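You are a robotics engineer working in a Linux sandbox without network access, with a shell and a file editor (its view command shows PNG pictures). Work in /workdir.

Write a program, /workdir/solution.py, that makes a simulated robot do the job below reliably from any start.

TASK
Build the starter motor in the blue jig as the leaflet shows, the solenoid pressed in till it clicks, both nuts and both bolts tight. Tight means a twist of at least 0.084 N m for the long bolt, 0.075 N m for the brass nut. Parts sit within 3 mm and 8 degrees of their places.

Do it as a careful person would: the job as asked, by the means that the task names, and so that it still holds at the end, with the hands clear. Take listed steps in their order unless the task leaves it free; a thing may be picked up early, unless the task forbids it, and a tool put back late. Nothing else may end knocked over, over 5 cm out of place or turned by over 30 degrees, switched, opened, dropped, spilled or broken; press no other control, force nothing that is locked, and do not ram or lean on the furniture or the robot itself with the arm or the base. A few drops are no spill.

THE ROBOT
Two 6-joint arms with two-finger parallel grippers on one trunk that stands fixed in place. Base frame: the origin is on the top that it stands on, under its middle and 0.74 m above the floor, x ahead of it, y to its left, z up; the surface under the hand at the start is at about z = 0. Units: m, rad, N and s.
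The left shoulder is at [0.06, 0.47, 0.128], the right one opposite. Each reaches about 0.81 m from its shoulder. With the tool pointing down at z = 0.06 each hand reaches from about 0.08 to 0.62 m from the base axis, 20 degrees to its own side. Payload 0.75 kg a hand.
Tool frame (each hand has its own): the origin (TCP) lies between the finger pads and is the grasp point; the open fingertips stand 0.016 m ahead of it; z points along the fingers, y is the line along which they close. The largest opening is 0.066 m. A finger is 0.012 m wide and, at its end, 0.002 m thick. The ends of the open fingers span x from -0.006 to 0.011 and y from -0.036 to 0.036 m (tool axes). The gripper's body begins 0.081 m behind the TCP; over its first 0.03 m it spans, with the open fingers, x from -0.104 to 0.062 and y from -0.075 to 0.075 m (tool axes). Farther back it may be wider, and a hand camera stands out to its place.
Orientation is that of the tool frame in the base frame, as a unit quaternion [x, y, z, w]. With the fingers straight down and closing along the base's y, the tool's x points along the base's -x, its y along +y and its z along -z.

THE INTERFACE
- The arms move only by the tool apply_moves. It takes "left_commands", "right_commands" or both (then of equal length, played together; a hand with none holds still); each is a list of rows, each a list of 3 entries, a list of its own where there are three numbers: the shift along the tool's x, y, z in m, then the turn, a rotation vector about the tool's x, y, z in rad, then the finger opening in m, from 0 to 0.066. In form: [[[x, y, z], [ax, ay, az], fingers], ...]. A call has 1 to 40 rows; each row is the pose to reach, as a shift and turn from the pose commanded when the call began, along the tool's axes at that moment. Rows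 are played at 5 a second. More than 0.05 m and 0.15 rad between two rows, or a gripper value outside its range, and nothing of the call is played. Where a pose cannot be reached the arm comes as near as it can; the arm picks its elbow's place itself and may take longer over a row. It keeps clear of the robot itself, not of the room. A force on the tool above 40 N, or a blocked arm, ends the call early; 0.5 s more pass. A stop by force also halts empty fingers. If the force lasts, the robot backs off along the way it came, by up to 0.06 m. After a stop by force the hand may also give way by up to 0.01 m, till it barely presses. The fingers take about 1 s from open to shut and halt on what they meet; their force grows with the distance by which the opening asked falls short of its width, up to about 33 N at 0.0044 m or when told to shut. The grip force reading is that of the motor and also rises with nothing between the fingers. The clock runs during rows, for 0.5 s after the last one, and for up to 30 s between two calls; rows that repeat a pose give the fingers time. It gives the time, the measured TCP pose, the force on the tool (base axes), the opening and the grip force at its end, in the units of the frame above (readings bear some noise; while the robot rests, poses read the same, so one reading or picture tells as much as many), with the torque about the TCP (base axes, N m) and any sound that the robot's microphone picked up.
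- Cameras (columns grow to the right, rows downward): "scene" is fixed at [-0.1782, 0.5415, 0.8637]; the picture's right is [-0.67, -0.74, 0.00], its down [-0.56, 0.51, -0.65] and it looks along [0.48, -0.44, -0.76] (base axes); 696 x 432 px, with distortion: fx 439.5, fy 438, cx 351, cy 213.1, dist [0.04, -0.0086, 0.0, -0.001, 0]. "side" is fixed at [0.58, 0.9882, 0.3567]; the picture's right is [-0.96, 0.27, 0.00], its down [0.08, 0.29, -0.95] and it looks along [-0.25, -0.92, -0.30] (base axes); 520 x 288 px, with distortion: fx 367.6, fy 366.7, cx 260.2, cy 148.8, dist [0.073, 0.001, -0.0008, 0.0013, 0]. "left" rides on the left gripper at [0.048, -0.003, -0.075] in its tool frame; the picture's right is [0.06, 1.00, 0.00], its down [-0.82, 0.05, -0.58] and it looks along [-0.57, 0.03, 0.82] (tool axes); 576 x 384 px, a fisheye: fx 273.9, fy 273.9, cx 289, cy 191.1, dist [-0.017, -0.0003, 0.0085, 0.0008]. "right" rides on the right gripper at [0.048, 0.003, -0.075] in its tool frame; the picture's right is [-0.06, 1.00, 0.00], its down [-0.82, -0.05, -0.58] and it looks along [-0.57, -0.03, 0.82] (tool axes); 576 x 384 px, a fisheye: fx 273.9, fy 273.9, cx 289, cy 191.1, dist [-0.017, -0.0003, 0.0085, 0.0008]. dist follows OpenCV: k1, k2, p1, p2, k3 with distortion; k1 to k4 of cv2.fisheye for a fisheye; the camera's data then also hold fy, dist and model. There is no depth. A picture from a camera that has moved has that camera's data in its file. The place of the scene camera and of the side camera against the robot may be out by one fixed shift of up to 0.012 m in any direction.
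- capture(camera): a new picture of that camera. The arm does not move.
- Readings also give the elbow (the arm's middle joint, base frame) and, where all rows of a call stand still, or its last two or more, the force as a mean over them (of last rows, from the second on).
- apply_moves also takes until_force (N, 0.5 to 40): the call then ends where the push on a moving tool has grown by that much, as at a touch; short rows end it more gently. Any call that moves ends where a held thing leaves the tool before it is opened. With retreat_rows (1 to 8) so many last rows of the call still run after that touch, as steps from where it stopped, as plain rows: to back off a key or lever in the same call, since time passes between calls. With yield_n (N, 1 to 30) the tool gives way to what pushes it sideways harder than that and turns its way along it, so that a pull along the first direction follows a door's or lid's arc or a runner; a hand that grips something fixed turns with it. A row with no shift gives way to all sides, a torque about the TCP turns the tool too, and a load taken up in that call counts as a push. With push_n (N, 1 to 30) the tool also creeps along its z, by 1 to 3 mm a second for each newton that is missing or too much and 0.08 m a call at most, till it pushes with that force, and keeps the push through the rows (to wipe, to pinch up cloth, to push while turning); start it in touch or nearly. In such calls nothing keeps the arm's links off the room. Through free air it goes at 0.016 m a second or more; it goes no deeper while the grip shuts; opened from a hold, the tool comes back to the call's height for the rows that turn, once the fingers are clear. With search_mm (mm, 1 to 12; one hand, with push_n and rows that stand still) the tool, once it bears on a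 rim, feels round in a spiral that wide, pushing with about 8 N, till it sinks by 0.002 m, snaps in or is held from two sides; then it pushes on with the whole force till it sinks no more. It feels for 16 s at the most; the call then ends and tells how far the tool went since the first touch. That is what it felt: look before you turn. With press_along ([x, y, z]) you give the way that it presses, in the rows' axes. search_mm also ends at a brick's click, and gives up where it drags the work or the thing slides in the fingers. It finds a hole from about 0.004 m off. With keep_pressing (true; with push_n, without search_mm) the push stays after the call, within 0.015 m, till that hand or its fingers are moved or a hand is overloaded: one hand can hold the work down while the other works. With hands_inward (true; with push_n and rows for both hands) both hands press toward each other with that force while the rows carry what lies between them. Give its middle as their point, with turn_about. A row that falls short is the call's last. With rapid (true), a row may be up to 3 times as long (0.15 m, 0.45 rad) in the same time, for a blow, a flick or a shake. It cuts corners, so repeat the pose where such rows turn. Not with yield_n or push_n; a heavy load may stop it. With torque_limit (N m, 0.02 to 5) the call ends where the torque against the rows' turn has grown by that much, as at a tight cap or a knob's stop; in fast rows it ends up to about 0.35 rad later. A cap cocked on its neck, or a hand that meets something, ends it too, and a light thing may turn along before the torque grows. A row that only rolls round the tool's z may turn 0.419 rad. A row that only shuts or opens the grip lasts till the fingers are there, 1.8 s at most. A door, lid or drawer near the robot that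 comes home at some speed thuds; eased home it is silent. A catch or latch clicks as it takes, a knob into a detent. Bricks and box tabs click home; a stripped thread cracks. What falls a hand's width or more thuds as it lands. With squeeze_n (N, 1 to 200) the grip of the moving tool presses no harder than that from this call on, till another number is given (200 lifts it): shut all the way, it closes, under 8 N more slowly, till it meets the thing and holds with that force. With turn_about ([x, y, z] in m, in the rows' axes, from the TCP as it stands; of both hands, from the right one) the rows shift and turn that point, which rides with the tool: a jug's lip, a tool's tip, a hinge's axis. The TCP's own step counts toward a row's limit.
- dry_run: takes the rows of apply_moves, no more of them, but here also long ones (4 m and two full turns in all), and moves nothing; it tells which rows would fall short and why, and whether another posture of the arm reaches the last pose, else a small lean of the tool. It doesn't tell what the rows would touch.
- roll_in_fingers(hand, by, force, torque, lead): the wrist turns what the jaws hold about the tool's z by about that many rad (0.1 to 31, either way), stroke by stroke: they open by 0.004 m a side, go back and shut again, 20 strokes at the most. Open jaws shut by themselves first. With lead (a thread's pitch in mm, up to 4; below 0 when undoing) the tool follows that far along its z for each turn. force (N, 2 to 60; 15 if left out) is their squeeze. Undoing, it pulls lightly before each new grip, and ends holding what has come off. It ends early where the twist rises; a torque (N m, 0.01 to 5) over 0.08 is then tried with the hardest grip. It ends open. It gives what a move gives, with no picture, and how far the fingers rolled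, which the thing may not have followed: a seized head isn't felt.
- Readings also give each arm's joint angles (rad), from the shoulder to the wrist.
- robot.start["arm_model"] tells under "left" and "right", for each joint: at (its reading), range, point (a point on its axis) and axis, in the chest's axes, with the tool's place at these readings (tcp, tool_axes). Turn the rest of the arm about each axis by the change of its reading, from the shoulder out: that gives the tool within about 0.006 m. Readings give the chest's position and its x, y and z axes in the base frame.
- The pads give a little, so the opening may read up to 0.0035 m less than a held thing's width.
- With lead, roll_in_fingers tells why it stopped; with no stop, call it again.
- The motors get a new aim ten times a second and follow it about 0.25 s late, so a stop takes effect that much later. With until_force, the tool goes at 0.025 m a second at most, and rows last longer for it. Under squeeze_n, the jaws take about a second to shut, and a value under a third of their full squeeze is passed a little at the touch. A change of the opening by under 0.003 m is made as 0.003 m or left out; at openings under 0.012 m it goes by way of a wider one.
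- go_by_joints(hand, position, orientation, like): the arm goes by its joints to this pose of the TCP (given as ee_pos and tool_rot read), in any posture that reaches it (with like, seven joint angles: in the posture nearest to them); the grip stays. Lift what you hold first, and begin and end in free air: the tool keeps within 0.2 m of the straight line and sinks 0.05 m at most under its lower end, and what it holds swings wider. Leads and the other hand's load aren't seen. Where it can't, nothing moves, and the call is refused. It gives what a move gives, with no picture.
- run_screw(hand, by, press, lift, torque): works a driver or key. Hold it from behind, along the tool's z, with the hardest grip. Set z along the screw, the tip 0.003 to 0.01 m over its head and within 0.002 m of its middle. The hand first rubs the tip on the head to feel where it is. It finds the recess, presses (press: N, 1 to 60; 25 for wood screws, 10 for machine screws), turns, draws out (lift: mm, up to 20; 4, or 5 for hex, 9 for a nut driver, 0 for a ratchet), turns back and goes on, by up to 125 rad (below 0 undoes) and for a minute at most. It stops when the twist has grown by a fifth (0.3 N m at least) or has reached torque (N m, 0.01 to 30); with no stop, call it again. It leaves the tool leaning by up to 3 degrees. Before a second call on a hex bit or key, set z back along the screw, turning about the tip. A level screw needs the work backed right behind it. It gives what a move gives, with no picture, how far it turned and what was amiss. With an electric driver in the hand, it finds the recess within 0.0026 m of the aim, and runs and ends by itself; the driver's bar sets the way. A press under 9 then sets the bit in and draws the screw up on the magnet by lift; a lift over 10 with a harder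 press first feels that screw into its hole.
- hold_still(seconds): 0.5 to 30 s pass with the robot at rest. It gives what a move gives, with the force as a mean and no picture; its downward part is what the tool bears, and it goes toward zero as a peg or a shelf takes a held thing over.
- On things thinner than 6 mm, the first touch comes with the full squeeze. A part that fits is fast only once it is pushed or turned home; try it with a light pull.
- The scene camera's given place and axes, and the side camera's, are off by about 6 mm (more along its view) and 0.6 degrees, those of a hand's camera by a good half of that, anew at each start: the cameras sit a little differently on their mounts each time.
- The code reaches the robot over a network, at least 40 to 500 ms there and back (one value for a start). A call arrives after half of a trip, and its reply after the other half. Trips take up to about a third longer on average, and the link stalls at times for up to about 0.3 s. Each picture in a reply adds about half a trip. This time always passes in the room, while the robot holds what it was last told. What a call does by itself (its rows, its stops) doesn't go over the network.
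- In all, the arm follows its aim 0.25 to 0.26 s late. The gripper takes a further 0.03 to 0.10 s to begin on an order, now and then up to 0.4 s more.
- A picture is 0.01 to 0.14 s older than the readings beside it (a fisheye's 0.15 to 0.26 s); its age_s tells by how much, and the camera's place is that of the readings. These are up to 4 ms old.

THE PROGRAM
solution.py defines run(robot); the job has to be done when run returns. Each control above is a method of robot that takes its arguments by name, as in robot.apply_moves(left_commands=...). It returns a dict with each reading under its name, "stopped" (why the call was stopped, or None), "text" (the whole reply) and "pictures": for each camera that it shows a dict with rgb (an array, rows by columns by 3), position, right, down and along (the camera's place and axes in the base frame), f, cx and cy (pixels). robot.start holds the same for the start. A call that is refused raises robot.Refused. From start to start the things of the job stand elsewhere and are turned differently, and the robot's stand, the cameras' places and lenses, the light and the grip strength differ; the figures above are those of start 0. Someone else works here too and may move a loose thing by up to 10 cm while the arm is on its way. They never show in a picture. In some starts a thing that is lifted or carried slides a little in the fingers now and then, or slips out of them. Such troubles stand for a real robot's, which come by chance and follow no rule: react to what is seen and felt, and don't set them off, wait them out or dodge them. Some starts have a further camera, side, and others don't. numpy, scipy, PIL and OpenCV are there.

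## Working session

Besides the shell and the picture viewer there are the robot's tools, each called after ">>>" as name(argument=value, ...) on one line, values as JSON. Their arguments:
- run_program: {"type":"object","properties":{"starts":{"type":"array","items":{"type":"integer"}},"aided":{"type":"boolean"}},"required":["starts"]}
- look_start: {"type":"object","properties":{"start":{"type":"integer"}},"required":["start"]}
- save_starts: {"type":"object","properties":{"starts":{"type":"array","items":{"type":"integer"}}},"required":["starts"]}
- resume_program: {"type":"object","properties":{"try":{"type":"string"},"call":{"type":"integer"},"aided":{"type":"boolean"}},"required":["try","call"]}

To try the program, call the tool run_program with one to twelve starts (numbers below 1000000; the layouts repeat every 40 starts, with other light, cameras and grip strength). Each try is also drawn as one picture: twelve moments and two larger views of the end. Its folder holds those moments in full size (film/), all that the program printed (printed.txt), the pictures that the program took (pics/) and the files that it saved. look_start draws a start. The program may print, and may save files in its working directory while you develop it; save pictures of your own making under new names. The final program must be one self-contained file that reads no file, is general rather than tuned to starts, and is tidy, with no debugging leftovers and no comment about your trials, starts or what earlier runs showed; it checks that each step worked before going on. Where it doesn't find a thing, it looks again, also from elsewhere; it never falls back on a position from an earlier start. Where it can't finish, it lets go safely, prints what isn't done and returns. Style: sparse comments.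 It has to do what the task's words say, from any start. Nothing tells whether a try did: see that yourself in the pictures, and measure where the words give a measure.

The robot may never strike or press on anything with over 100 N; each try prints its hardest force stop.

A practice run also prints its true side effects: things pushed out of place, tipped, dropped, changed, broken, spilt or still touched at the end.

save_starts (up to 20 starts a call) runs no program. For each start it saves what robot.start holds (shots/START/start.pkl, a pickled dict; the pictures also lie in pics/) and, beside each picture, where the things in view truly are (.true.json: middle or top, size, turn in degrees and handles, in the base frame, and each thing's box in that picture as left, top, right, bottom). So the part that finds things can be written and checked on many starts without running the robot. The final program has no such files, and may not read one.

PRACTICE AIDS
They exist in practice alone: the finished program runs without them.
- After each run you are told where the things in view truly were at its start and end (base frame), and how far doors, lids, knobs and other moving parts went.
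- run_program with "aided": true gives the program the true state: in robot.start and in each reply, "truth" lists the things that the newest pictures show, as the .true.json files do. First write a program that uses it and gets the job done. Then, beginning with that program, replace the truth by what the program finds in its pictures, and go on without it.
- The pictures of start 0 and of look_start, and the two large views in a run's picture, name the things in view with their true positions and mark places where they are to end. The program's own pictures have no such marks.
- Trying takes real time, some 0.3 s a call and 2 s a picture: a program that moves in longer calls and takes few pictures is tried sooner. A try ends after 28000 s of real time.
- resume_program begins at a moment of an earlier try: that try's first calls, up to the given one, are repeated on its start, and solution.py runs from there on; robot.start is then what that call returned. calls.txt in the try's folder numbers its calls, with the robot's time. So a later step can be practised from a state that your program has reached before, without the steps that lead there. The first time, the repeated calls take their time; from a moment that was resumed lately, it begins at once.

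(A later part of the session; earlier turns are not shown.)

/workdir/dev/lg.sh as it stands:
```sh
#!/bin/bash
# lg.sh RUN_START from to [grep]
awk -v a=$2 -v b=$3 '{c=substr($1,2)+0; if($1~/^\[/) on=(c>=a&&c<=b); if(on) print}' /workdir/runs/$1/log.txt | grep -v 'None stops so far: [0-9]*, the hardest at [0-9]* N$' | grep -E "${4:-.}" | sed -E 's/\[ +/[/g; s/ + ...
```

```bash
cd /workdir; W=200 dev/lg.sh 056_start144 1290 1440 | head -150
```

```text
[1292 1840s] lower 0.00 [0.3 0.3 3.7] [5.2 9. 6.1] 18.70
[1293 1841s] pressed [1.2 1.9 2.1] [2.7 5.4 15. ] 19.10
[1293 1841s] down [-1.9 1.2 2.1 0.8 0.9 0.3]
[1298 1845s] study l[0.7 0.3 0.7] 0.64 r[-0.9 0.4 0.6] 0.54 motor [-0.1 0. ]
[1298 1845s] inspect cover [0.4 0.6 2.1 1.1 -1.3 -1. ] 0.56 0.59
[1298 1845s] TRUTH [('nose casting', [0.324, -0.095, 0.079], -90.0, 0), ('brush cover', [0.326, -0.08, 0.22], -91.0, 0)]
[1298 1845s] CHECKPOINT place bolt rss 369 1298 real 2303 wait 1699 cpu 288
[1298 1845s] plan right [np.int64(0), np.int64(9)] True -0.80 -0.80 [0. 20.]
[1302 1857s] locate bolt [-0.8 -0.7 -0.1] [-0.4 -0.1 -12.8] tool [0.5 0.2 -0.2 -0. 0.2 -0. ] 0.53
[1304 1859s] locate bolt [-0.1 -0.5 -0. ] [-1.5 0.3 -2.1] tool [0.9 -0.2 0.6 0.1 0.6 0.1] 0.47
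[1305 1861s] at grasp [-0.4 0.5 0.2 0. -0.1 -0.1] [-4.4 -2.2 -0.8]
[1307 1863s] gap 12.20 10.40 30.00 [-0.8 0.9 1.6 0.2 -0.3 -0. ]
[1309 1865s] held bolt [0.5 -2.3 0. -0.9 -0.3 -0.8] 0.39 0.37 -0.02 
[1309 1865s] insert -0.00 [0. 6.]
[1310 1868s] route True 31 tilt 0.00 [0.3 0.1 1.7 0.6 1. 2.2] [0.7 0.1 1. 0.4 1.4 2.6] 0.24
[1314 1872s] held bolt [0. 3.4 -0.1 1.4 0. 1.3] 0.44 0.39 -0.05 
[1316 1880s] study r[3.2 -0.3 -3.7] 0.55 l[-1. 0.1 -1.3] 0.44 l[1.7 -0.6 -1.1] 0.53 motor [-0.2 -0.1] [0.4 0.1 0.1]
[1316 1880s] over bolt [-9.1 -0.5 0.5 -0.2 4.1 -0.2] 0.37 0.40 0.49 [('est-true', array([0.5, 1.5, 1.3]), 4, 4.3)]
[1316 1880s] gate [-10.1 -0.2 15. ] [-0.1 4.3 -0.4]
[1320 1884s] held bolt [3.9 0.6 0.4 0.1 -1.6 0.1] 0.51 0.34 -0.17 
[1322 1891s] study r[0.1 0.4 -0.5] 0.50 l[0.3 -0.7 -0.3] 0.55 l[0.8 -0.6 -0.4] 0.46 motor [-0.1 0.1] [0. 0.2 0.8]
[1322 1891s] over bolt [0.2 0.5 0.9 0.2 0. -0.4] 0.36 0.51 0.42 [('est-true', array([0.9, 1.3, 2.3]), 0, 0.2)]
[1322 1891s] gate [0.6 0.3 0.8] [0. 0.1 -0.2]
[1326 1894s] held bolt [4.4 0.5 0.3 0.1 -1.9 0.1] 0.49 0.48 -0.01 
[1328 1903s] study r[-1. 0.3 0.2] 0.47 l[-1.2 -0.2 0.8] 0.48 l[0.4 -1.7 -2.9] 0.53 motor [0.2 0.2] [0.2 0.4 -0.5]
[1328 1903s] over bolt [-0.2 0.1 -0.2 0.3 0.1 -0.2] 0.34 0.45 0.51 [('est-true', array([0.8, 1.1, 2.4]), 0, 0.6)]
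[1328 1903s] gate [-0.8 0. -1.1] [0.2 0.6 -0.5]
[1332 1908s] lower 106.96 [-0.1 0.5 -0.3] [7.1 7.4 6.1] 12.20
[1333 1909s] lower 94.82 [-0.3 0.1 -0.6] [6.2 7.4 5.4] 12.20
[1334 1911s] lower 82.46 [0.8 -0.5 0.4] [6.2 5.5 5.3] 12.20
[1335 1912s] lower 71.00 [0.5 -1. 0.5] [6. 6.1 4.7] 12.20
[1336 1913s] lower 59.61 [0.3 -1.1 0.1] [6.4 6. 5. ] 12.20
[1337 1915s] lower 47.74 [0.6 -0.9 0.8] [6.4 4.4 3.8] 12.20
[1338 1916s] lower 38.83 [0.2 -1. 1. ] [4.7 5.8 3. ] 12.20
[1339 1918s] lower 29.91 [0.3 -0.3 0.4] [6.5 5.7 3. ] 12.20
[1340 1919s] lower 20.17 [0.4 -1.5 0. ] [6.1 6.1 2.4] 12.20
[1341 1920s] lower 10.10 [-0. 0.4 -1.1] [-1.4 -1.5 0.2] 12.20
[1342 1922s] lower 0.00 [-0.2 0.2 0.1] [6.4 5.3 2.9] 12.20
[1345 1928s] held bolt [0. 0.7 0.5 0.1 0. -0. ] 0.59 0.36 -0.22 
[1347 1931s] study r[-1.9 -0.6 3.6] 0.60 l[2.5 -1.5 -0.2] 0.50 l[-0.8 -0. 0.4] 0.48 motor [0.4 -0. ] [-1. -0.8 0.5]
[1347 1931s] over bolt [1.2 -0.4 4.3 -0.6 -0.3 0.1] 0.32 0.59 0.44 [('est-true', array([0.1, 0.7, 2.7]), 0, 1.2)]
[1347 1931s] gate [2.8 -1.2 0.2] [-0.5 -1.1 0.3]
[1350 1933s] held bolt [1.2 0.5 -0.5 0.3 -0.6 0.2] 0.61 0.66 0.05 [1. -9.4 -1.6 -4.1 -0.8 -5.6]
[1352 1936s] study r[-0.1 -0.7 1. ] 0.58 l[0.3 0.1 0.6] 0.47 l[1.6 0.3 0.7] 0.56 motor [-0.1 0.4] [-0.1 -0.4 0.9]
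[1352 1936s] over bolt [-3.7 0.8 0.2 -0. 1.2 -0.2] 0.30 0.47 0.51 [('est-true', array([0.5, 2. , 1.4]), 1, 1.1)]
[1352 1936s] gate [-3.3 0. -1.2] [0. 1.1 0.4]
[1356 1939s] held bolt [2.3 -0.3 -0.4 0.2 -0.6 0.2] 0.56 0.67 -0.06 [2.7 -0.3 9.3 0.1 0. 0.2]
[1358 1943s] study r[0.5 0.2 -0.7] 0.57 l[0.1 -0.4 -1.2] 0.57 l[-1.6 -0.4 -1.2] 0.48 motor [-0.1 -0.1] [-0.3 -0. -1.9]
[1358 1943s] over bolt [3.9 -0.2 0.1 0.2 -1.3 0.2] 0.31 0.61 0.43 [('est-true', array([-0.6, -0.2, 2.5]), 0, 1.5)]
[1358 1943s] gate [4.3 -0.1 0.9] [0.1 -1.5 -0.1]
[1360 1946s] lower 0.00 [1.5 3.5 5.3] [0.2 0.5 7.6] 12.20
[1362 1946s] held bolt [-0.1 -0.6 -0.6 -0.1 0. -0.1] 0.53 0.63 0.05 [0.7 -1.7 9.5 -0.7 0.8 -0.9]
[1362 1946s] study r[-0.4 -0.3 -0.2] 0.57 l[0.4 0.3 -0.2] 0.46 motor [0.1 0.6] [-0.3 0.5 4.6]
[1362 1946s] over bolt [4.4 -1. -0.7 -0.3 -2. -0.1] 0.41 0.48 [('est-true', array([-0.9, -1. , 2. ]), 1, 1.0)]
[1362 1946s] gauge 4.43
[1362 1946s] caught 4.43 [0. 0.]
[1365 1948s] held bolt [2.5 1.1 -0.3 0.5 -1.2 0.4] 0.67 0.64 -0.02 
[1367 1951s] study r[-0.4 -0.2 -0.1] 0.59 l[-0.5 0.1 0.2] 0.47 l[0.6 -0.8 -0.2] 0.58 motor [-0.2 -0.3] [-0.2 -0. 0.1]
[1367 1951s] over bolt [3.5 -0.6 0.9 -0.6 -1.6 -0.6] 0.29 0.45 0.48 [('est-true', array([-1.6, -2.1, 2.7]), 2, 1.7)]
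[1367 1951s] gate [3.2 -1.1 2.7] [-0.5 -1.7 -0.6]
[1370 1953s] held bolt [3.6 -6.1 -0.1 -2.5 -1.6 -2.3] 0.51 0.29 -0.23 
[1372 1957s] study r[-0.5 -0.1 -0.1] 0.56 l[0.7 -0.6 0.2] 0.57 l[-1.6 1. -0.4] 0.47 motor [-0.1 -0.1] [0.2 -0.2 0.7]
[1372 1957s] over bolt [1.5 -1.4 -1.4 -0.5 -1.3 -0.4] 0.10 0.36 0.51 [('est-true', array([-1.9, -1.6, 1. ]), 3, 1.6)]
[1372 1957s] gate [1.6 -1.8 -1.1] [-0.5 -1.5 -0.5]
[1377 1963s] lower 0.00 [-0.2 2.5 3.4] [0.1 0.6 4.6] 12.20
[1378 1964s] pressed [1.7 5.9 3.7] [3.8 2.2 13.3] 12.20
[1380 1964s] held bolt [0.3 -2.3 -0.2 -0.9 0.4 -0.8] 0.48 0.43 -0.05 
[1380 1964s] study r[0. -0.4 -0.3] 0.58 l[0.7 -0.1 0.3] 0.49 motor [-0.1 0.2] [-0.3 0.1 1.7]
[1380 1964s] over bolt [0.7 1.4 -0.1 0.9 0.2 0.1] 0.25 0.49 [('est-true', array([-0.9, 0.4, 1.4]), 2, 1.9)]
[1380 1964s] gauge 3.80
[1380 1964s] caught 3.80 [0. 0.]
[1383 1966s] held bolt [2.6 0.6 -0.1 0.2 -1.1 0.1] 0.53 0.29 -0.25 
[1385 1970s] study r[-0.3 -0.1 -0.3] 0.58 l[0.1 -0.1 0.4] 0.48 l[0.8 0. -0.3] 0.57 motor [-0. 0.] [0.5 -0.3 -1. ]
[1385 1970s] over bolt [3. -1.2 0.2 -0.7 -2.2 -0.7] 0.25 0.49 0.44 [('est-true', array([-2.5, -1.3, 0.9]), 1, 2.1)]
[1385 1970s] gate [2.8 -1.3 1.5] [-0.6 -2. -0.5]
[1389 1973s] held bolt [1.8 5.4 -0.7 2.2 0.1 1.9] 0.42 0.59 0.04 [8.4 -7.5 1.1 -3.2 -2.9 -3.6]
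[1391 1977s] study r[0.3 0.4 0. ] 0.58 l[-0.2 0. -0.2] 0.56 l[-1.1 -0.6 -0.6] 0.44 motor [-0. 0.] [0.3 0.2 -1. ]
[1391 1977s] over bolt [1. -0.2 0.1 -0.2 -0.5 0.7] 0.21 0.34 0.44 [('est-true', array([-2.2, -1.1, 1.2]), 4, 0.3)]
[1391 1977s] gate [0.3 0.5 0.7] [-0.1 -0.3 0.6]
[1395 1981s] lower 0.00 [1. 1.4 4.2] [6.4 4.6 3.9] 12.20
[1397 1981s] held bolt [1.5 5.9 -0.6 2.5 0.3 2.1] 0.50 0.37 -0.13 
[1397 1981s] study r[0.2 0.6 0.6] 0.61 l[-0.1 0.1 0. ] 0.48 motor [0.2 0.2] [-0.4 -0.3 0.2]
[1397 1981s] over bolt [2.9 -0.7 -0.5 0.2 -0.6 0.5] 0.28 0.47 [('est-true', array([-2. , -2.1, 1.1]), 4, 0.3)]
[1397 1981s] gauge 3.44
[1397 1981s] caught 3.44 [-0.7 0.1]
[1400 1984s] held bolt [-0.2 7.2 -0.6 2.9 0.3 2.3] 0.48 0.46 -0.02 
[1402 1987s] study r[-0.5 0.3 -0.6] 0.59 l[-0.2 0.4 0.1] 0.48 l[0.2 0.7 -1. ] 0.58 motor [-0.1 -0.5] [-0.2 0.1 1. ]
[1402 1987s] over bolt [-5.4 2.1 1.6 0.6 2.5 -0.1] 0.15 0.47 0.40 [('est-true', array([-0.3, -0.7, 1.9]), 4, 2.7)]
[1402 1987s] gate [-4.2 1.1 1.9] [0.6 2.6 -0.6]
[1405 1989s] held bolt [0.7 -8.3 -0.2 -3.5 -0. -3.1] 0.36 0.34 -0.02 
[1407 1992s] study r[-0.5 -0.1 0.2] 0.58 l[0.1 0.3 0.5] 0.57 l[-0.2 0.6 0.2] 0.46 motor [0.1 0. ] [0.3 -0.1 -0.4]
[1407 1992s] over bolt [4.7 -1.3 0.2 -0.8 -1.8 -0.1] 0.24 0.47 0.46 [('est-true', array([-1.6, -3.4, 2.6]), 1, 1.9)]
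[1407 1992s] gate [4.7 -1.2 -0.5] [-0.9 -1.6 -0. ]
[1410 1995s] held bolt [1.2 -5.6 -0.1 -2.3 -0.5 -1.9] 0.56 0.61 0.05 [2.9 -5.8 -0.6 -2.4 -1.3 -2.6]
[1412 1998s] study r[0.2 -0.7 -0.4] 0.59 l[-0.4 0.3 -0.5] 0.50 l[0.1 0.7 -0.7] 0.59 motor [-0.2 -0. ] [-0.3 0.2 1.4]
[1412 1998s] over bolt [9.5 -2.6 1.2 -0.8 -5. -0.4] 0.10 0.48 0.43 [('est-true', array([-3.6, -5.2, 3.4]), 3, 5.1)]
[1412 1998s] gate [9.8 -2.9 1.5] [-0.8 -5. 0.1]
[1420 2007s] lower 0.00 [0.9 3.3 6. ] [-1.2 -0.2 6.9] 12.20
[1422 2007s] held bolt [1.5 -3.7 -0.7 -1.5 0. -1.1] 0.56 0.57 0.01 
[1422 2007s] study r[-0.5 -0.1 -0. ] 0.59 l[-0.1 -1. -1.4] 0.60 motor [-0.1 -0.2] [0.5 1.4 -1.1]
[1422 2007s] over bolt [5.7 -14.4 -0.8 -6.3 -2.5 -1.4] 0.29 0.30 [('est-true', array([-10.3, -0.8, 2.1]), 3, 6.6)]
[1422 2007s] gauge 4.82
[1422 2007s] caught 4.82 [0.4 0.7]
[1425 2009s] held bolt [1.3 0.6 -0.5 0.2 -0.1 0.1] 0.50 0.51 0.01 
[1427 2012s] study r[-0.1 -0. 0.1] 0.63 l[-0.6 0.6 2.3] 0.53 l[2. 0.6 1.6] 0.43 motor [0.3 0.6] [-0.1 -0.3 0.6]
[1427 2012s] over bolt [-10.3 14.9 -0.6 6.4 3.8 -0.7] 0.31 0.45 0.38 [('est-true', array([-1. , 4.7, -0.7]), 8, 7.1)]
[1427 2012s] gate [-11.9 10.1 -0.8] [5.9 3.9 -0.8]
[1431 2016s] held bolt [3.9 -5.8 -0.3 -2.5 -0.8 -1.9] 0.48 0.50 0.01 
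[1433 2019s] study r[0.9 0.2 -0. ] 0.64 l[0.2 1. -1.3] 0.42 l[0.6 -0.3 0.5] 0.56 motor [-0.2 -0.1] [0.5 0.2 2.8]
[1433 2019s] over bolt [4.6 4.2 2.7 1.4 -1.3 0. ] 0.19 0.40 0.47 [('est-true', array([0.7, 0.2, 1.9]), 1, 2.1)]
[1433 2019s] gate [4.2 4.7 4.4] [1.4 -1.5 0.2]
[1439 2023s] held bolt [1. -2.4 -0.3 -0.8 0.1 -0.5] 0.42 0.38 -0.05 
```

```bash
cd /workdir; cat dev/ov.py; ls runs/056_start144/ov | awk -F_ '$1>=1345 && $1<=1360'
```

```text
import sys,glob,cv2,numpy as np
# usage: ov.py run cols scale crop(x0,y0,x1,y1 or -) prefixes...
run,cols,sc,crop=sys.argv[1],int(sys.argv[2]),float(sys.argv[3]),sys.argv[4]
d=sorted(glob.glob(f'/workdir/runs/{run}*'))[0]; fs=sorted(glob.glob(d+'/ov/*.jpg'),key=lambda f:int(f.split('_')[-1].split('.')[0])); ims=[]
for p in sys.argv[5:]:
    c=[f for f in fs if int(f.split('/')[-1][:4])==int(p)]
    if not c: print('none',p); continue
    im=cv2.imread(c[-1])
    for k in range(0,im.shape[1],1152):
        x=im[:,k:k+1152]
        if crop!='-': a=list(map(int,crop.split(','))); x=x[a[1]:a[3],a[0]:a[2]]
        x=cv2.resize(x,None,fx=sc,fy=sc,interpolation=cv2.INTER_AREA if sc<1 else cv2.INTER_CUBIC); cv2.putText(x,p,(3,14),0,0.5,(0,255,255),1); ims.append(x)
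h=max(i.shape[0] for i in ims); w=max(i.shape[1] for i in ims); out=np.zeros((-(-len(ims)//cols)*h,cols*w,3),np.uint8)
for k,i in enumerate(ims): out[k//cols*h:k//cols*h+i.shape[0],k%cols*w:k%cols*w+i.shape[1]]=i
cv2.imwrite('/workdir/tmp/o.png',out)
1345_398.jpg
1345_399.jpg
1347_400.jpg
1350_401.jpg
1350_402.jpg
1352_403.jpg
1356_404.jpg
1356_405.jpg
1356_406.jpg
1356_407.jpg
1358_408.jpg
```

```bash
cd /workdir; python3 dev/ov.py 056_start144 3 0.58 - 1347 1352 1358
```

```text
(no output)
```

View /workdir/tmp/o.png

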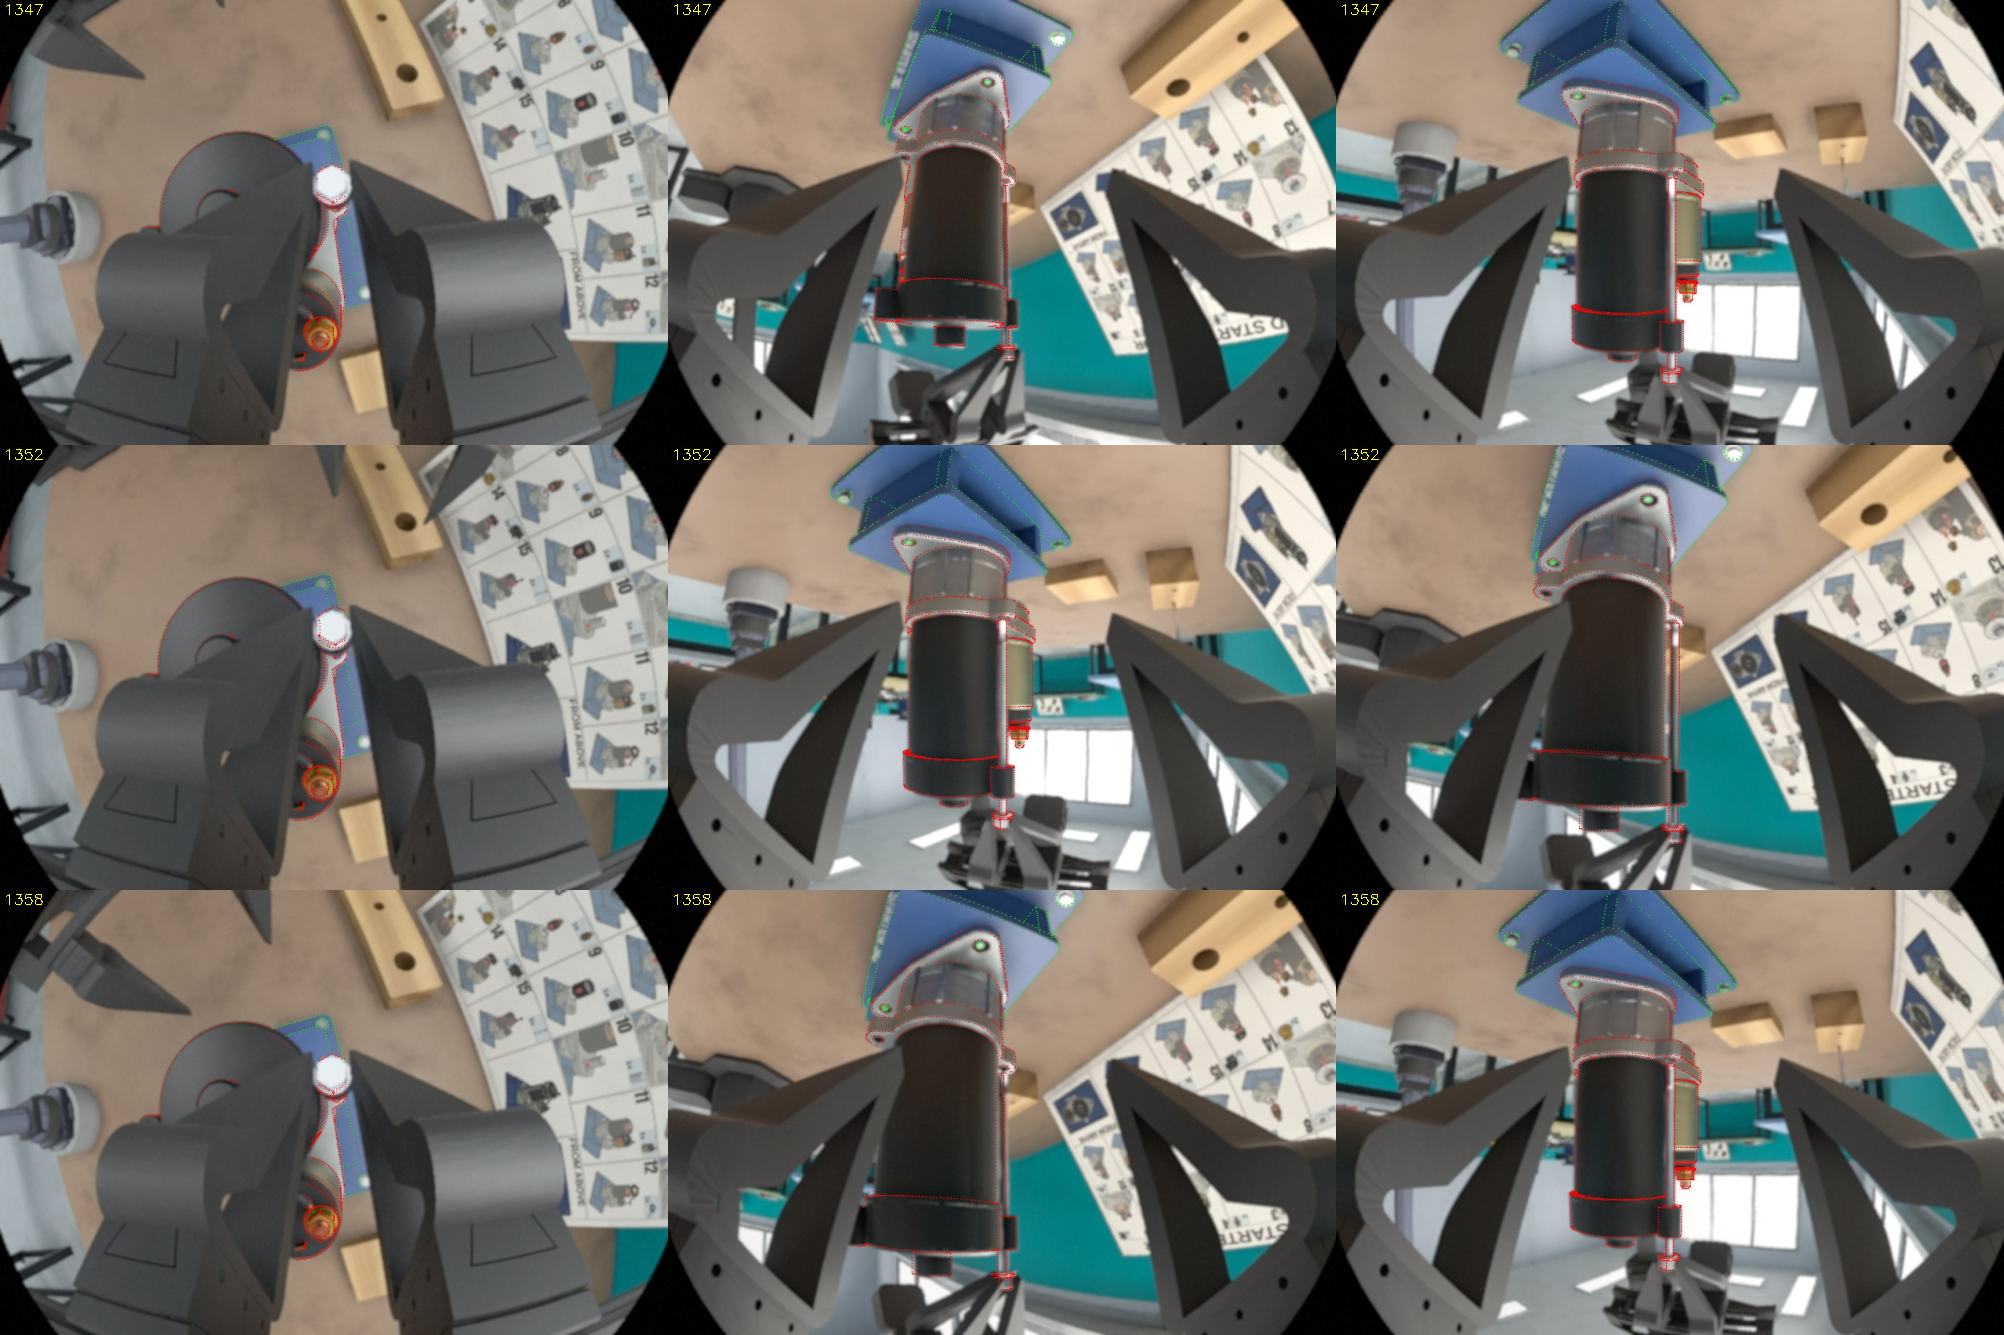

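```bash
cd /workdir; cat > tmp/z1.py <<'E'
import cv2,glob,numpy as np
d='runs/056_start144/ov/'
spec=[('1347_400',1,(1008,180)),('1347_400',2,(1672,178)),('1352_403',1,(1002,622)),('1352_403',2,(1675,622)),('1358_408',1,(1006,1070)),('1358_408',2,(1670,1065))]
out=[]
for f,k,(x,y) in spec:
    im=cv2.imread(d+f+'.jpg'); x=int(x/0.58); y=int((y%445)/0.58)
    out.append(cv2.resize(im[y-50:y+110,x-50:x+50],None,fx=3.3,fy=3.3,interpolation=cv2.INTER_CUBIC))
top=np.hstack(out)
import json,re
print(sorted(glob.glob('runs/056_start144/pics/*'))[-3:], len(glob.glob('runs/056_start144/pics/*.png')))
cv2.imwrite('tmp/o.png',top)
E
python3 tmp/z1.py; sed -n 1340,1360p runs/056_start144/calls.txt | cut -c1-150; cat dev/off.py
```

```text
['runs/056_start144/pics/995_right.png', 'runs/056_start144/pics/998_left.json', 'runs/056_start144/pics/998_left.png'] 431
1340 1919.0 s apply_moves
1341 1920.4 s apply_moves
1342 1921.8 s apply_moves
1343 1927.5 s apply_moves
1344 1927.6 s capture
1345 1927.8 s capture
1346 1931.0 s apply_moves
1347 1931.0 s capture
1348 1933.0 s apply_moves
1349 1933.1 s capture
1350 1933.2 s capture
1351 1936.5 s apply_moves
1352 1936.6 s capture
1353 1938.2 s apply_moves
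1354 1939.1 s apply_moves
1355 1939.2 s capture
1356 1939.3 s capture
1357 1942.6 s apply_moves
1358 1942.7 s capture
1359 1944.7 s apply_moves
1360 1945.9 s apply_moves
import sys,os,glob
sys.path.insert(0,'/workdir/dev')
exec(open('/workdir/dev/lib.py').read())
os.chdir('/workdir/tmp')
exec(open('/workdir/dev/hook.py').read())
log=lambda *a: print(*[f'{x:.2f}' if isinstance(x,float) else x for x in a])
def load(run,call): return restore(glob.glob(f'/workdir/runs/{run}*/state_{call}.pkl')[0],None)
```

View /workdir/tmp/o.png

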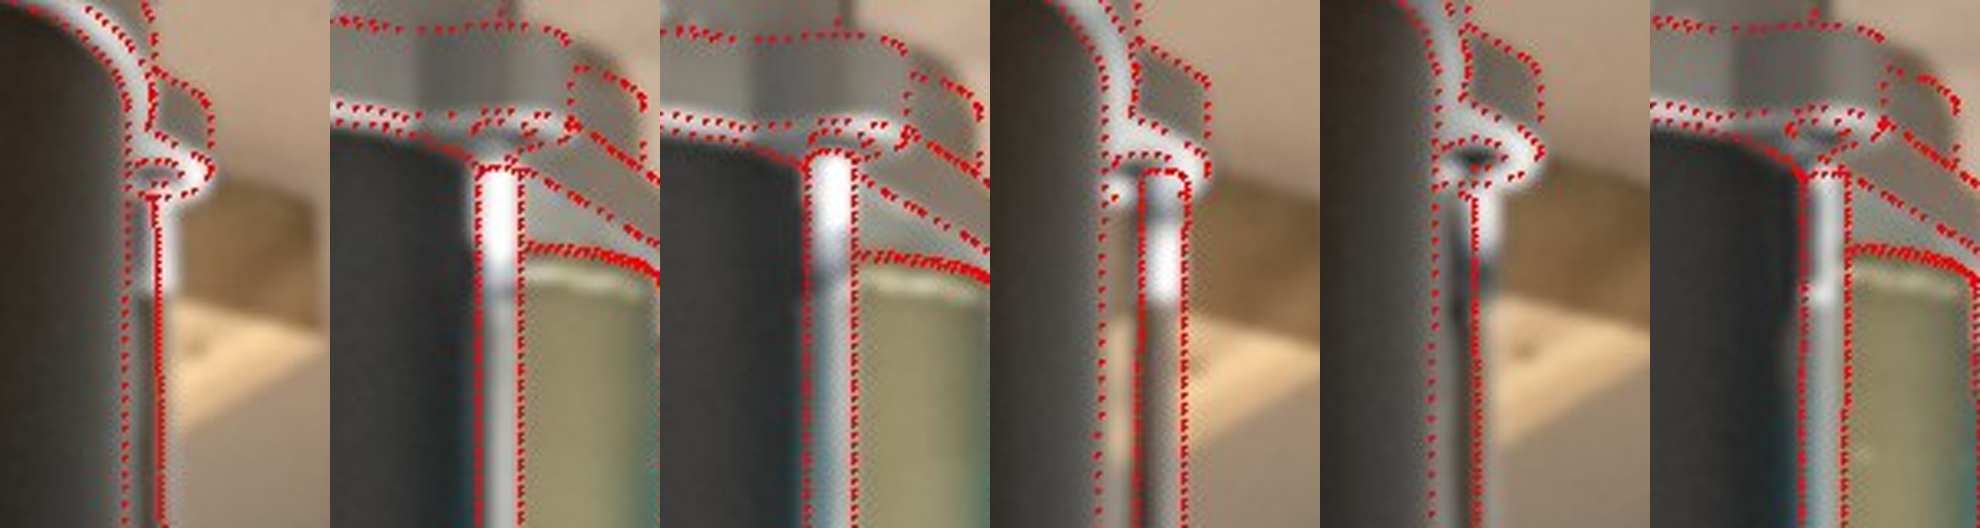

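```bash
cd /workdir; grep -a "CHECKPOINT" runs/056_start147/log.txt | tail -4; W=150 dev/lg.sh 056_start147 1500 1900 'CHECK|gate|caught|gauge|over|TROUBLE|gap' | head -70
```

```text
[986 1977s] CHECKPOINT tighten nut rss 357 986 real 2279 wait 1348 cpu 563
[1045 2127s] CHECKPOINT place cover rss 357 1045 real 2497 wait 1562 cpu 567
[1092 2193s] CHECKPOINT place bolt rss 357 1092 real 2562 wait 1622 cpu 572
[1160 2298s] CHECKPOINT place bolt rss 357 1160 real 2718 wait 1770 cpu 579
```

```bash
cd /workdir; W=150 dev/lg.sh 056_start147 1160 1330 'CHECK|gate|caught|gauge|over|TROUBLE|gap' | head -60; python3 dev/ov.py 056_start147 6 0.29 - $(W=150 dev/lg.sh 056_start147 1195 1290 'over' | sed -E 's/^\[([0-9]+).*/\1/' | head -10)
```

```text
[1160 2298s] TRUTH [('brush cover', [0.325, -0.03, 0.22], -90.0, 0), ('long bolt', [0.368, -0.03, 0.173], -101.0, 0), ('long bolt', [0.467, -0.29, 0.0
[1160 2298s] CHECKPOINT place bolt rss 357 1160 real 2718 wait 1770 cpu 579
[1171 2315s] gap 10.10 10.40 30.20 [0.9 -1.4 1.3 0.2 0.2 0.3]
[1180 2335s] over bolt [-2.6 -0.5 1. -0.5 0.9 0.4] 0.57 0.56 0.48 [('est-true', array([2. , -1. , 1.4]), 0, 0.8)]
[1180 2335s] gate [-0.8 2. 8.9] [-0.8 0.1 2.5]
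[1188 2350s] over bolt [-2. 0.3 0. 0.1 0.5 -0.1] 0.57 0.53 0.62 [('est-true', array([2. , 0.4, 2.1]), 1, 0.3)]
[1188 2350s] gate [-0.9 1.7 0.5] [0.2 0.2 -0. ]
[1207 2379s] over bolt [0.3 -2.2 -0.7 -1.5 0.2 -0.2] 0.49 0.52 0.44 [('est-true', array([1.1, 0.3, 1.3]), 1, 2.3)]
[1207 2379s] gate [-0.8 -2.3 -2.2] [-2.3 0.5 -2.1]
[1215 2391s] over bolt [0.7 1.2 1.3 0.6 -0.4 1.5] 0.38 0.43 0.48 [('est-true', array([0.4, -1. , 2.3]), 3, 0.7)]
[1215 2391s] gate [0.5 3. -0.3] [0.7 -0.3 1.4]
[1223 2402s] over bolt [0.4 0.8 0.2 0.2 -0.1 1.7] 0.38 0.51 0.39 [('est-true', array([0.8, -2.3, 2. ]), 3, 0.1)]
[1223 2402s] gate [-0.4 2.3 0.4] [0.1 0. 1.9]
[1230 2410s] over bolt [4.2 0.3 -0.9 0.2 -1.6 0.8] 0.44 0.45 [('est-true', array([0.1, -2.6, 1.8]), 3, 0.7)]
[1230 2410s] gauge 4.21
[1230 2410s] caught 4.21 [0. 0.]
[1235 2419s] over bolt [-1.3 0.1 0.7 0.1 0.6 1.2] 0.34 0.42 0.50 [('est-true', array([1.5, -1.9, 1.3]), 3, 0.4)]
[1235 2419s] gate [-0.2 2.5 0.5] [0.1 0.3 1. ]
[1242 2426s] over bolt [-1.5 -1. 0. -0. 0.8 0.4] 0.51 0.54 [('est-true', array([0.5, -1.4, 2.7]), 3, 1.5)]
[1242 2426s] gauge 5.10
[1242 2426s] caught 5.10 [0. 0.]
[1247 2435s] over bolt [-0.5 0.8 0.1 0.1 0.1 1.5] 0.39 0.47 0.37 [('est-true', array([1.4, -2.7, 1.9]), 3, 0.1)]
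[1247 2435s] gate [0. 2.3 0.2] [0.1 0. 1.4]
[1259 2448s] over bolt [4.1 -1.7 -0.3 -1.1 -1.9 -0.5] 0.53 0.48 [('est-true', array([0.3, -3.4, 1.8]), 4, 1.5)]
[1259 2448s] gauge 4.22
[1259 2448s] caught 4.22 [-0.1 -0.7]
[1264 2457s] over bolt [-6.2 0.2 -0.1 -0.3 2.8 0.8] 0.36 0.44 0.54 [('est-true', array([2. , -1.9, 1. ]), 4, 2.9)]
[1264 2457s] gate [-5. 2.7 -0.8] [-0.2 2.9 0.8]
[1272 2469s] over bolt [-1.9 1. 0.5 0.5 0.6 1. ] 0.45 0.55 0.42 [('est-true', array([2.8, -3.2, 2.2]), 3, 0.9)]
[1272 2469s] gate [-1.6 4. 0.4] [0.7 0.6 1.4]
[1280 2481s] over bolt [-1.6 0.3 -0.5 -0.1 0.9 1.6] 0.39 0.44 0.52 [('est-true', array([2.9, -3.2, 2.3]), 3, 1.0)]
[1280 2481s] gate [-2. 3.3 -0.5] [0.1 1. 1.6]
[1291 2494s] over bolt [-1. 2. 0. 1.7 -0. 1.3] 0.62 0.55 [('est-true', array([2. , -1.7, 2.2]), 4, 2.1)]
[1291 2494s] gauge 4.60
[1291 2494s] caught 4.60 [-0.3 0.7]
[1296 2503s] over bolt [-0.5 -0. 0.9 0.4 0.3 0.9] 0.57 0.55 0.51 [('est-true', array([0.8, -2. , 1.9]), 3, 1.3)]
[1296 2503s] gate [-1.1 1.7 -0.3] [1.3 -0.3 0.9]
[1305 2512s] over bolt [2.9 2.6 -0.8 1.6 -1.3 0.5] 0.62 0.50 [('est-true', array([-0.9, -3.2, 1.7]), 4, 2.6)]
[1305 2512s] gauge 4.20
[1305 2512s] caught 4.20 [0.8 0.6]
[1310 2522s] over bolt [-6.7 3.9 -0.3 1.9 2.2 2.3] 0.37 0.43 0.54 [('est-true', array([3. , -1.4, -0.7]), 3, 3.1)]
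[1310 2522s] gate [-6. 4.1 -3.4] [2.8 1.4 2.1]
[1318 2534s] over bolt [-9.2 0.1 0.7 -0.9 4.2 -0.4] 0.51 0.54 0.39 [('est-true', array([1.3, -1.6, -0.2]), 5, 3.9)]
[1318 2534s] gate [-8.3 -0.8 0.2] [-1. 3.7 -1.1]
[1326 2548s] over bolt [-7.9 1.5 -0.6 0.7 3.3 1. ] 0.52 0.46 0.43 [('est-true', array([1.7, -1.7, 0.9]), 5, 3.7)]
[1326 2548s] gate [-7.6 1.8 0.2] [0.4 3.6 0.9]
```

View /workdir/tmp/o.png

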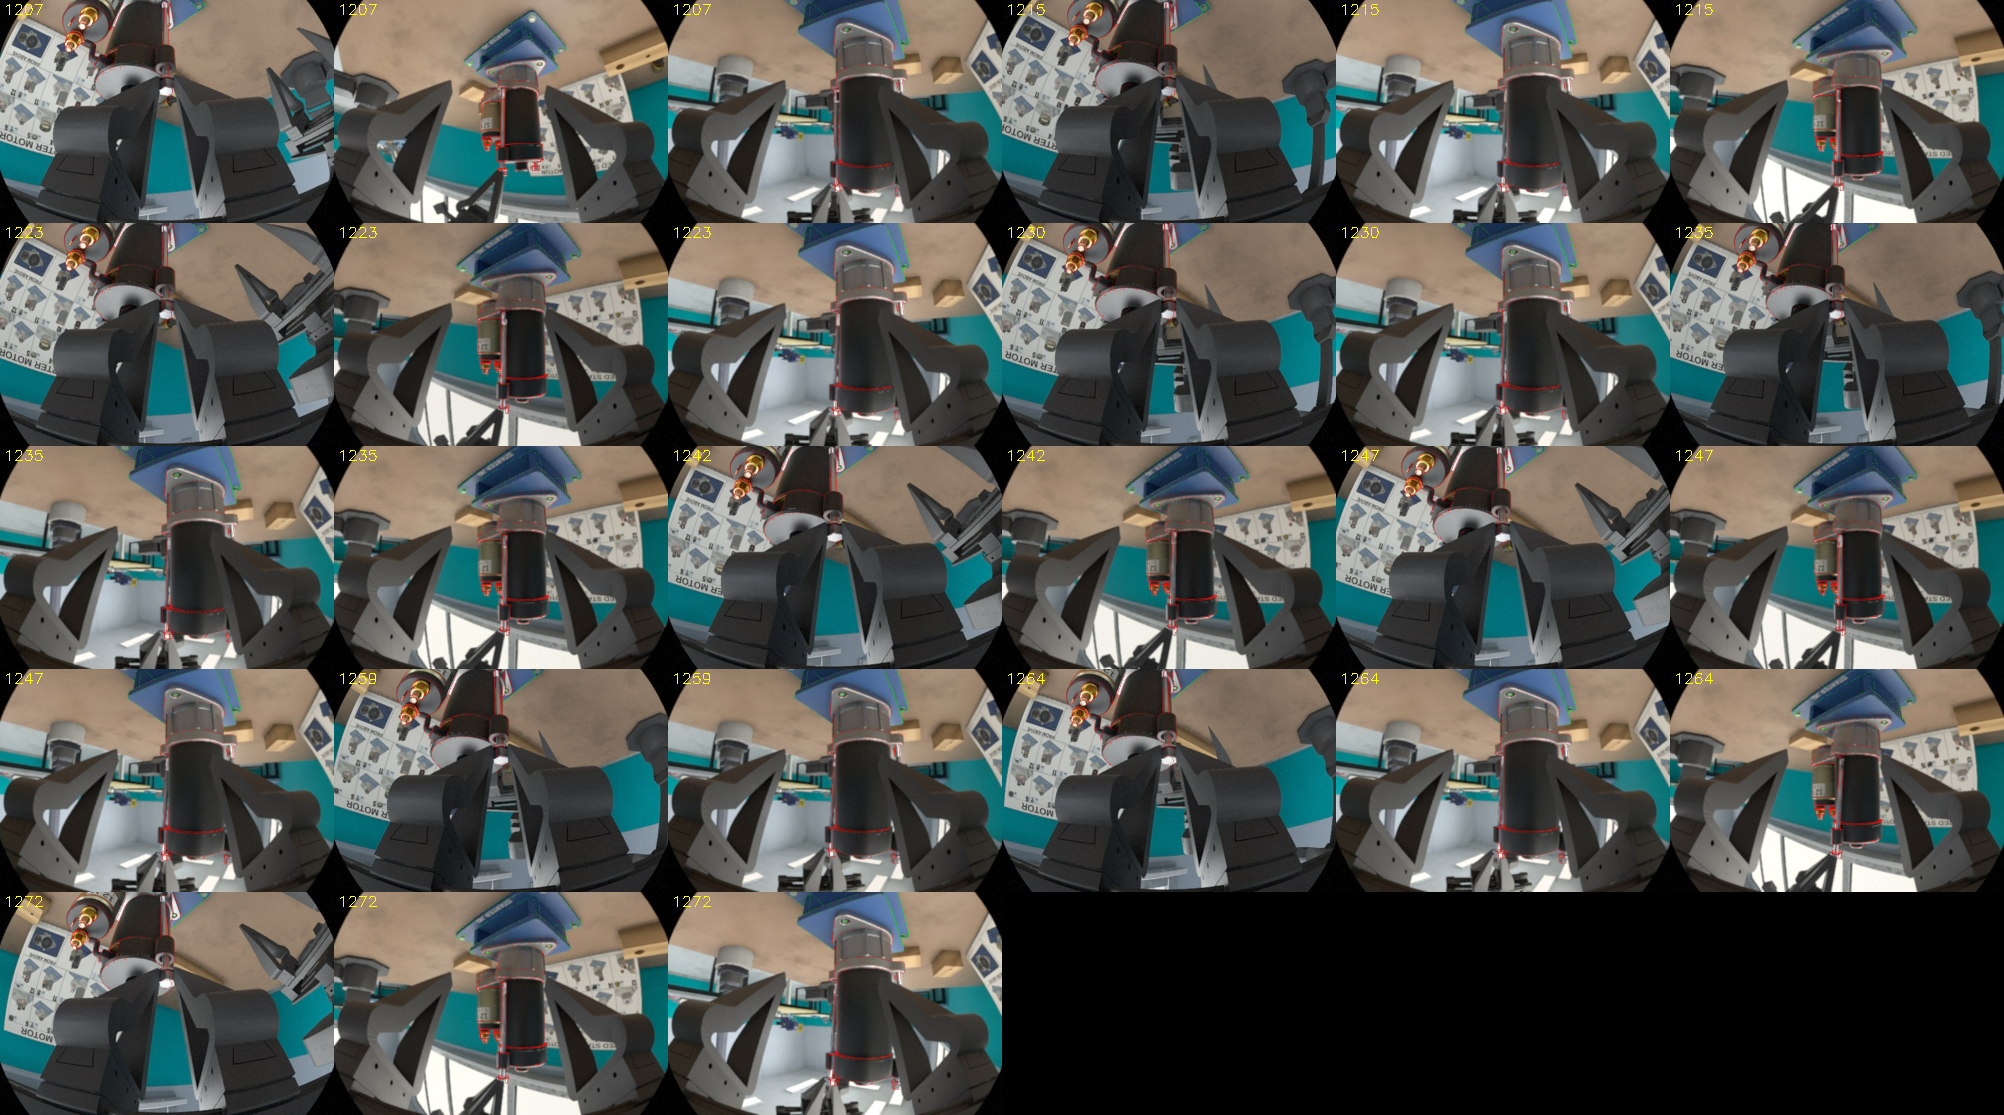

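```bash
cd /workdir; python3 dev/ov.py 056_start147 6 1.0 420,0,750,768 1207 1247
```

```text
(no output)
```

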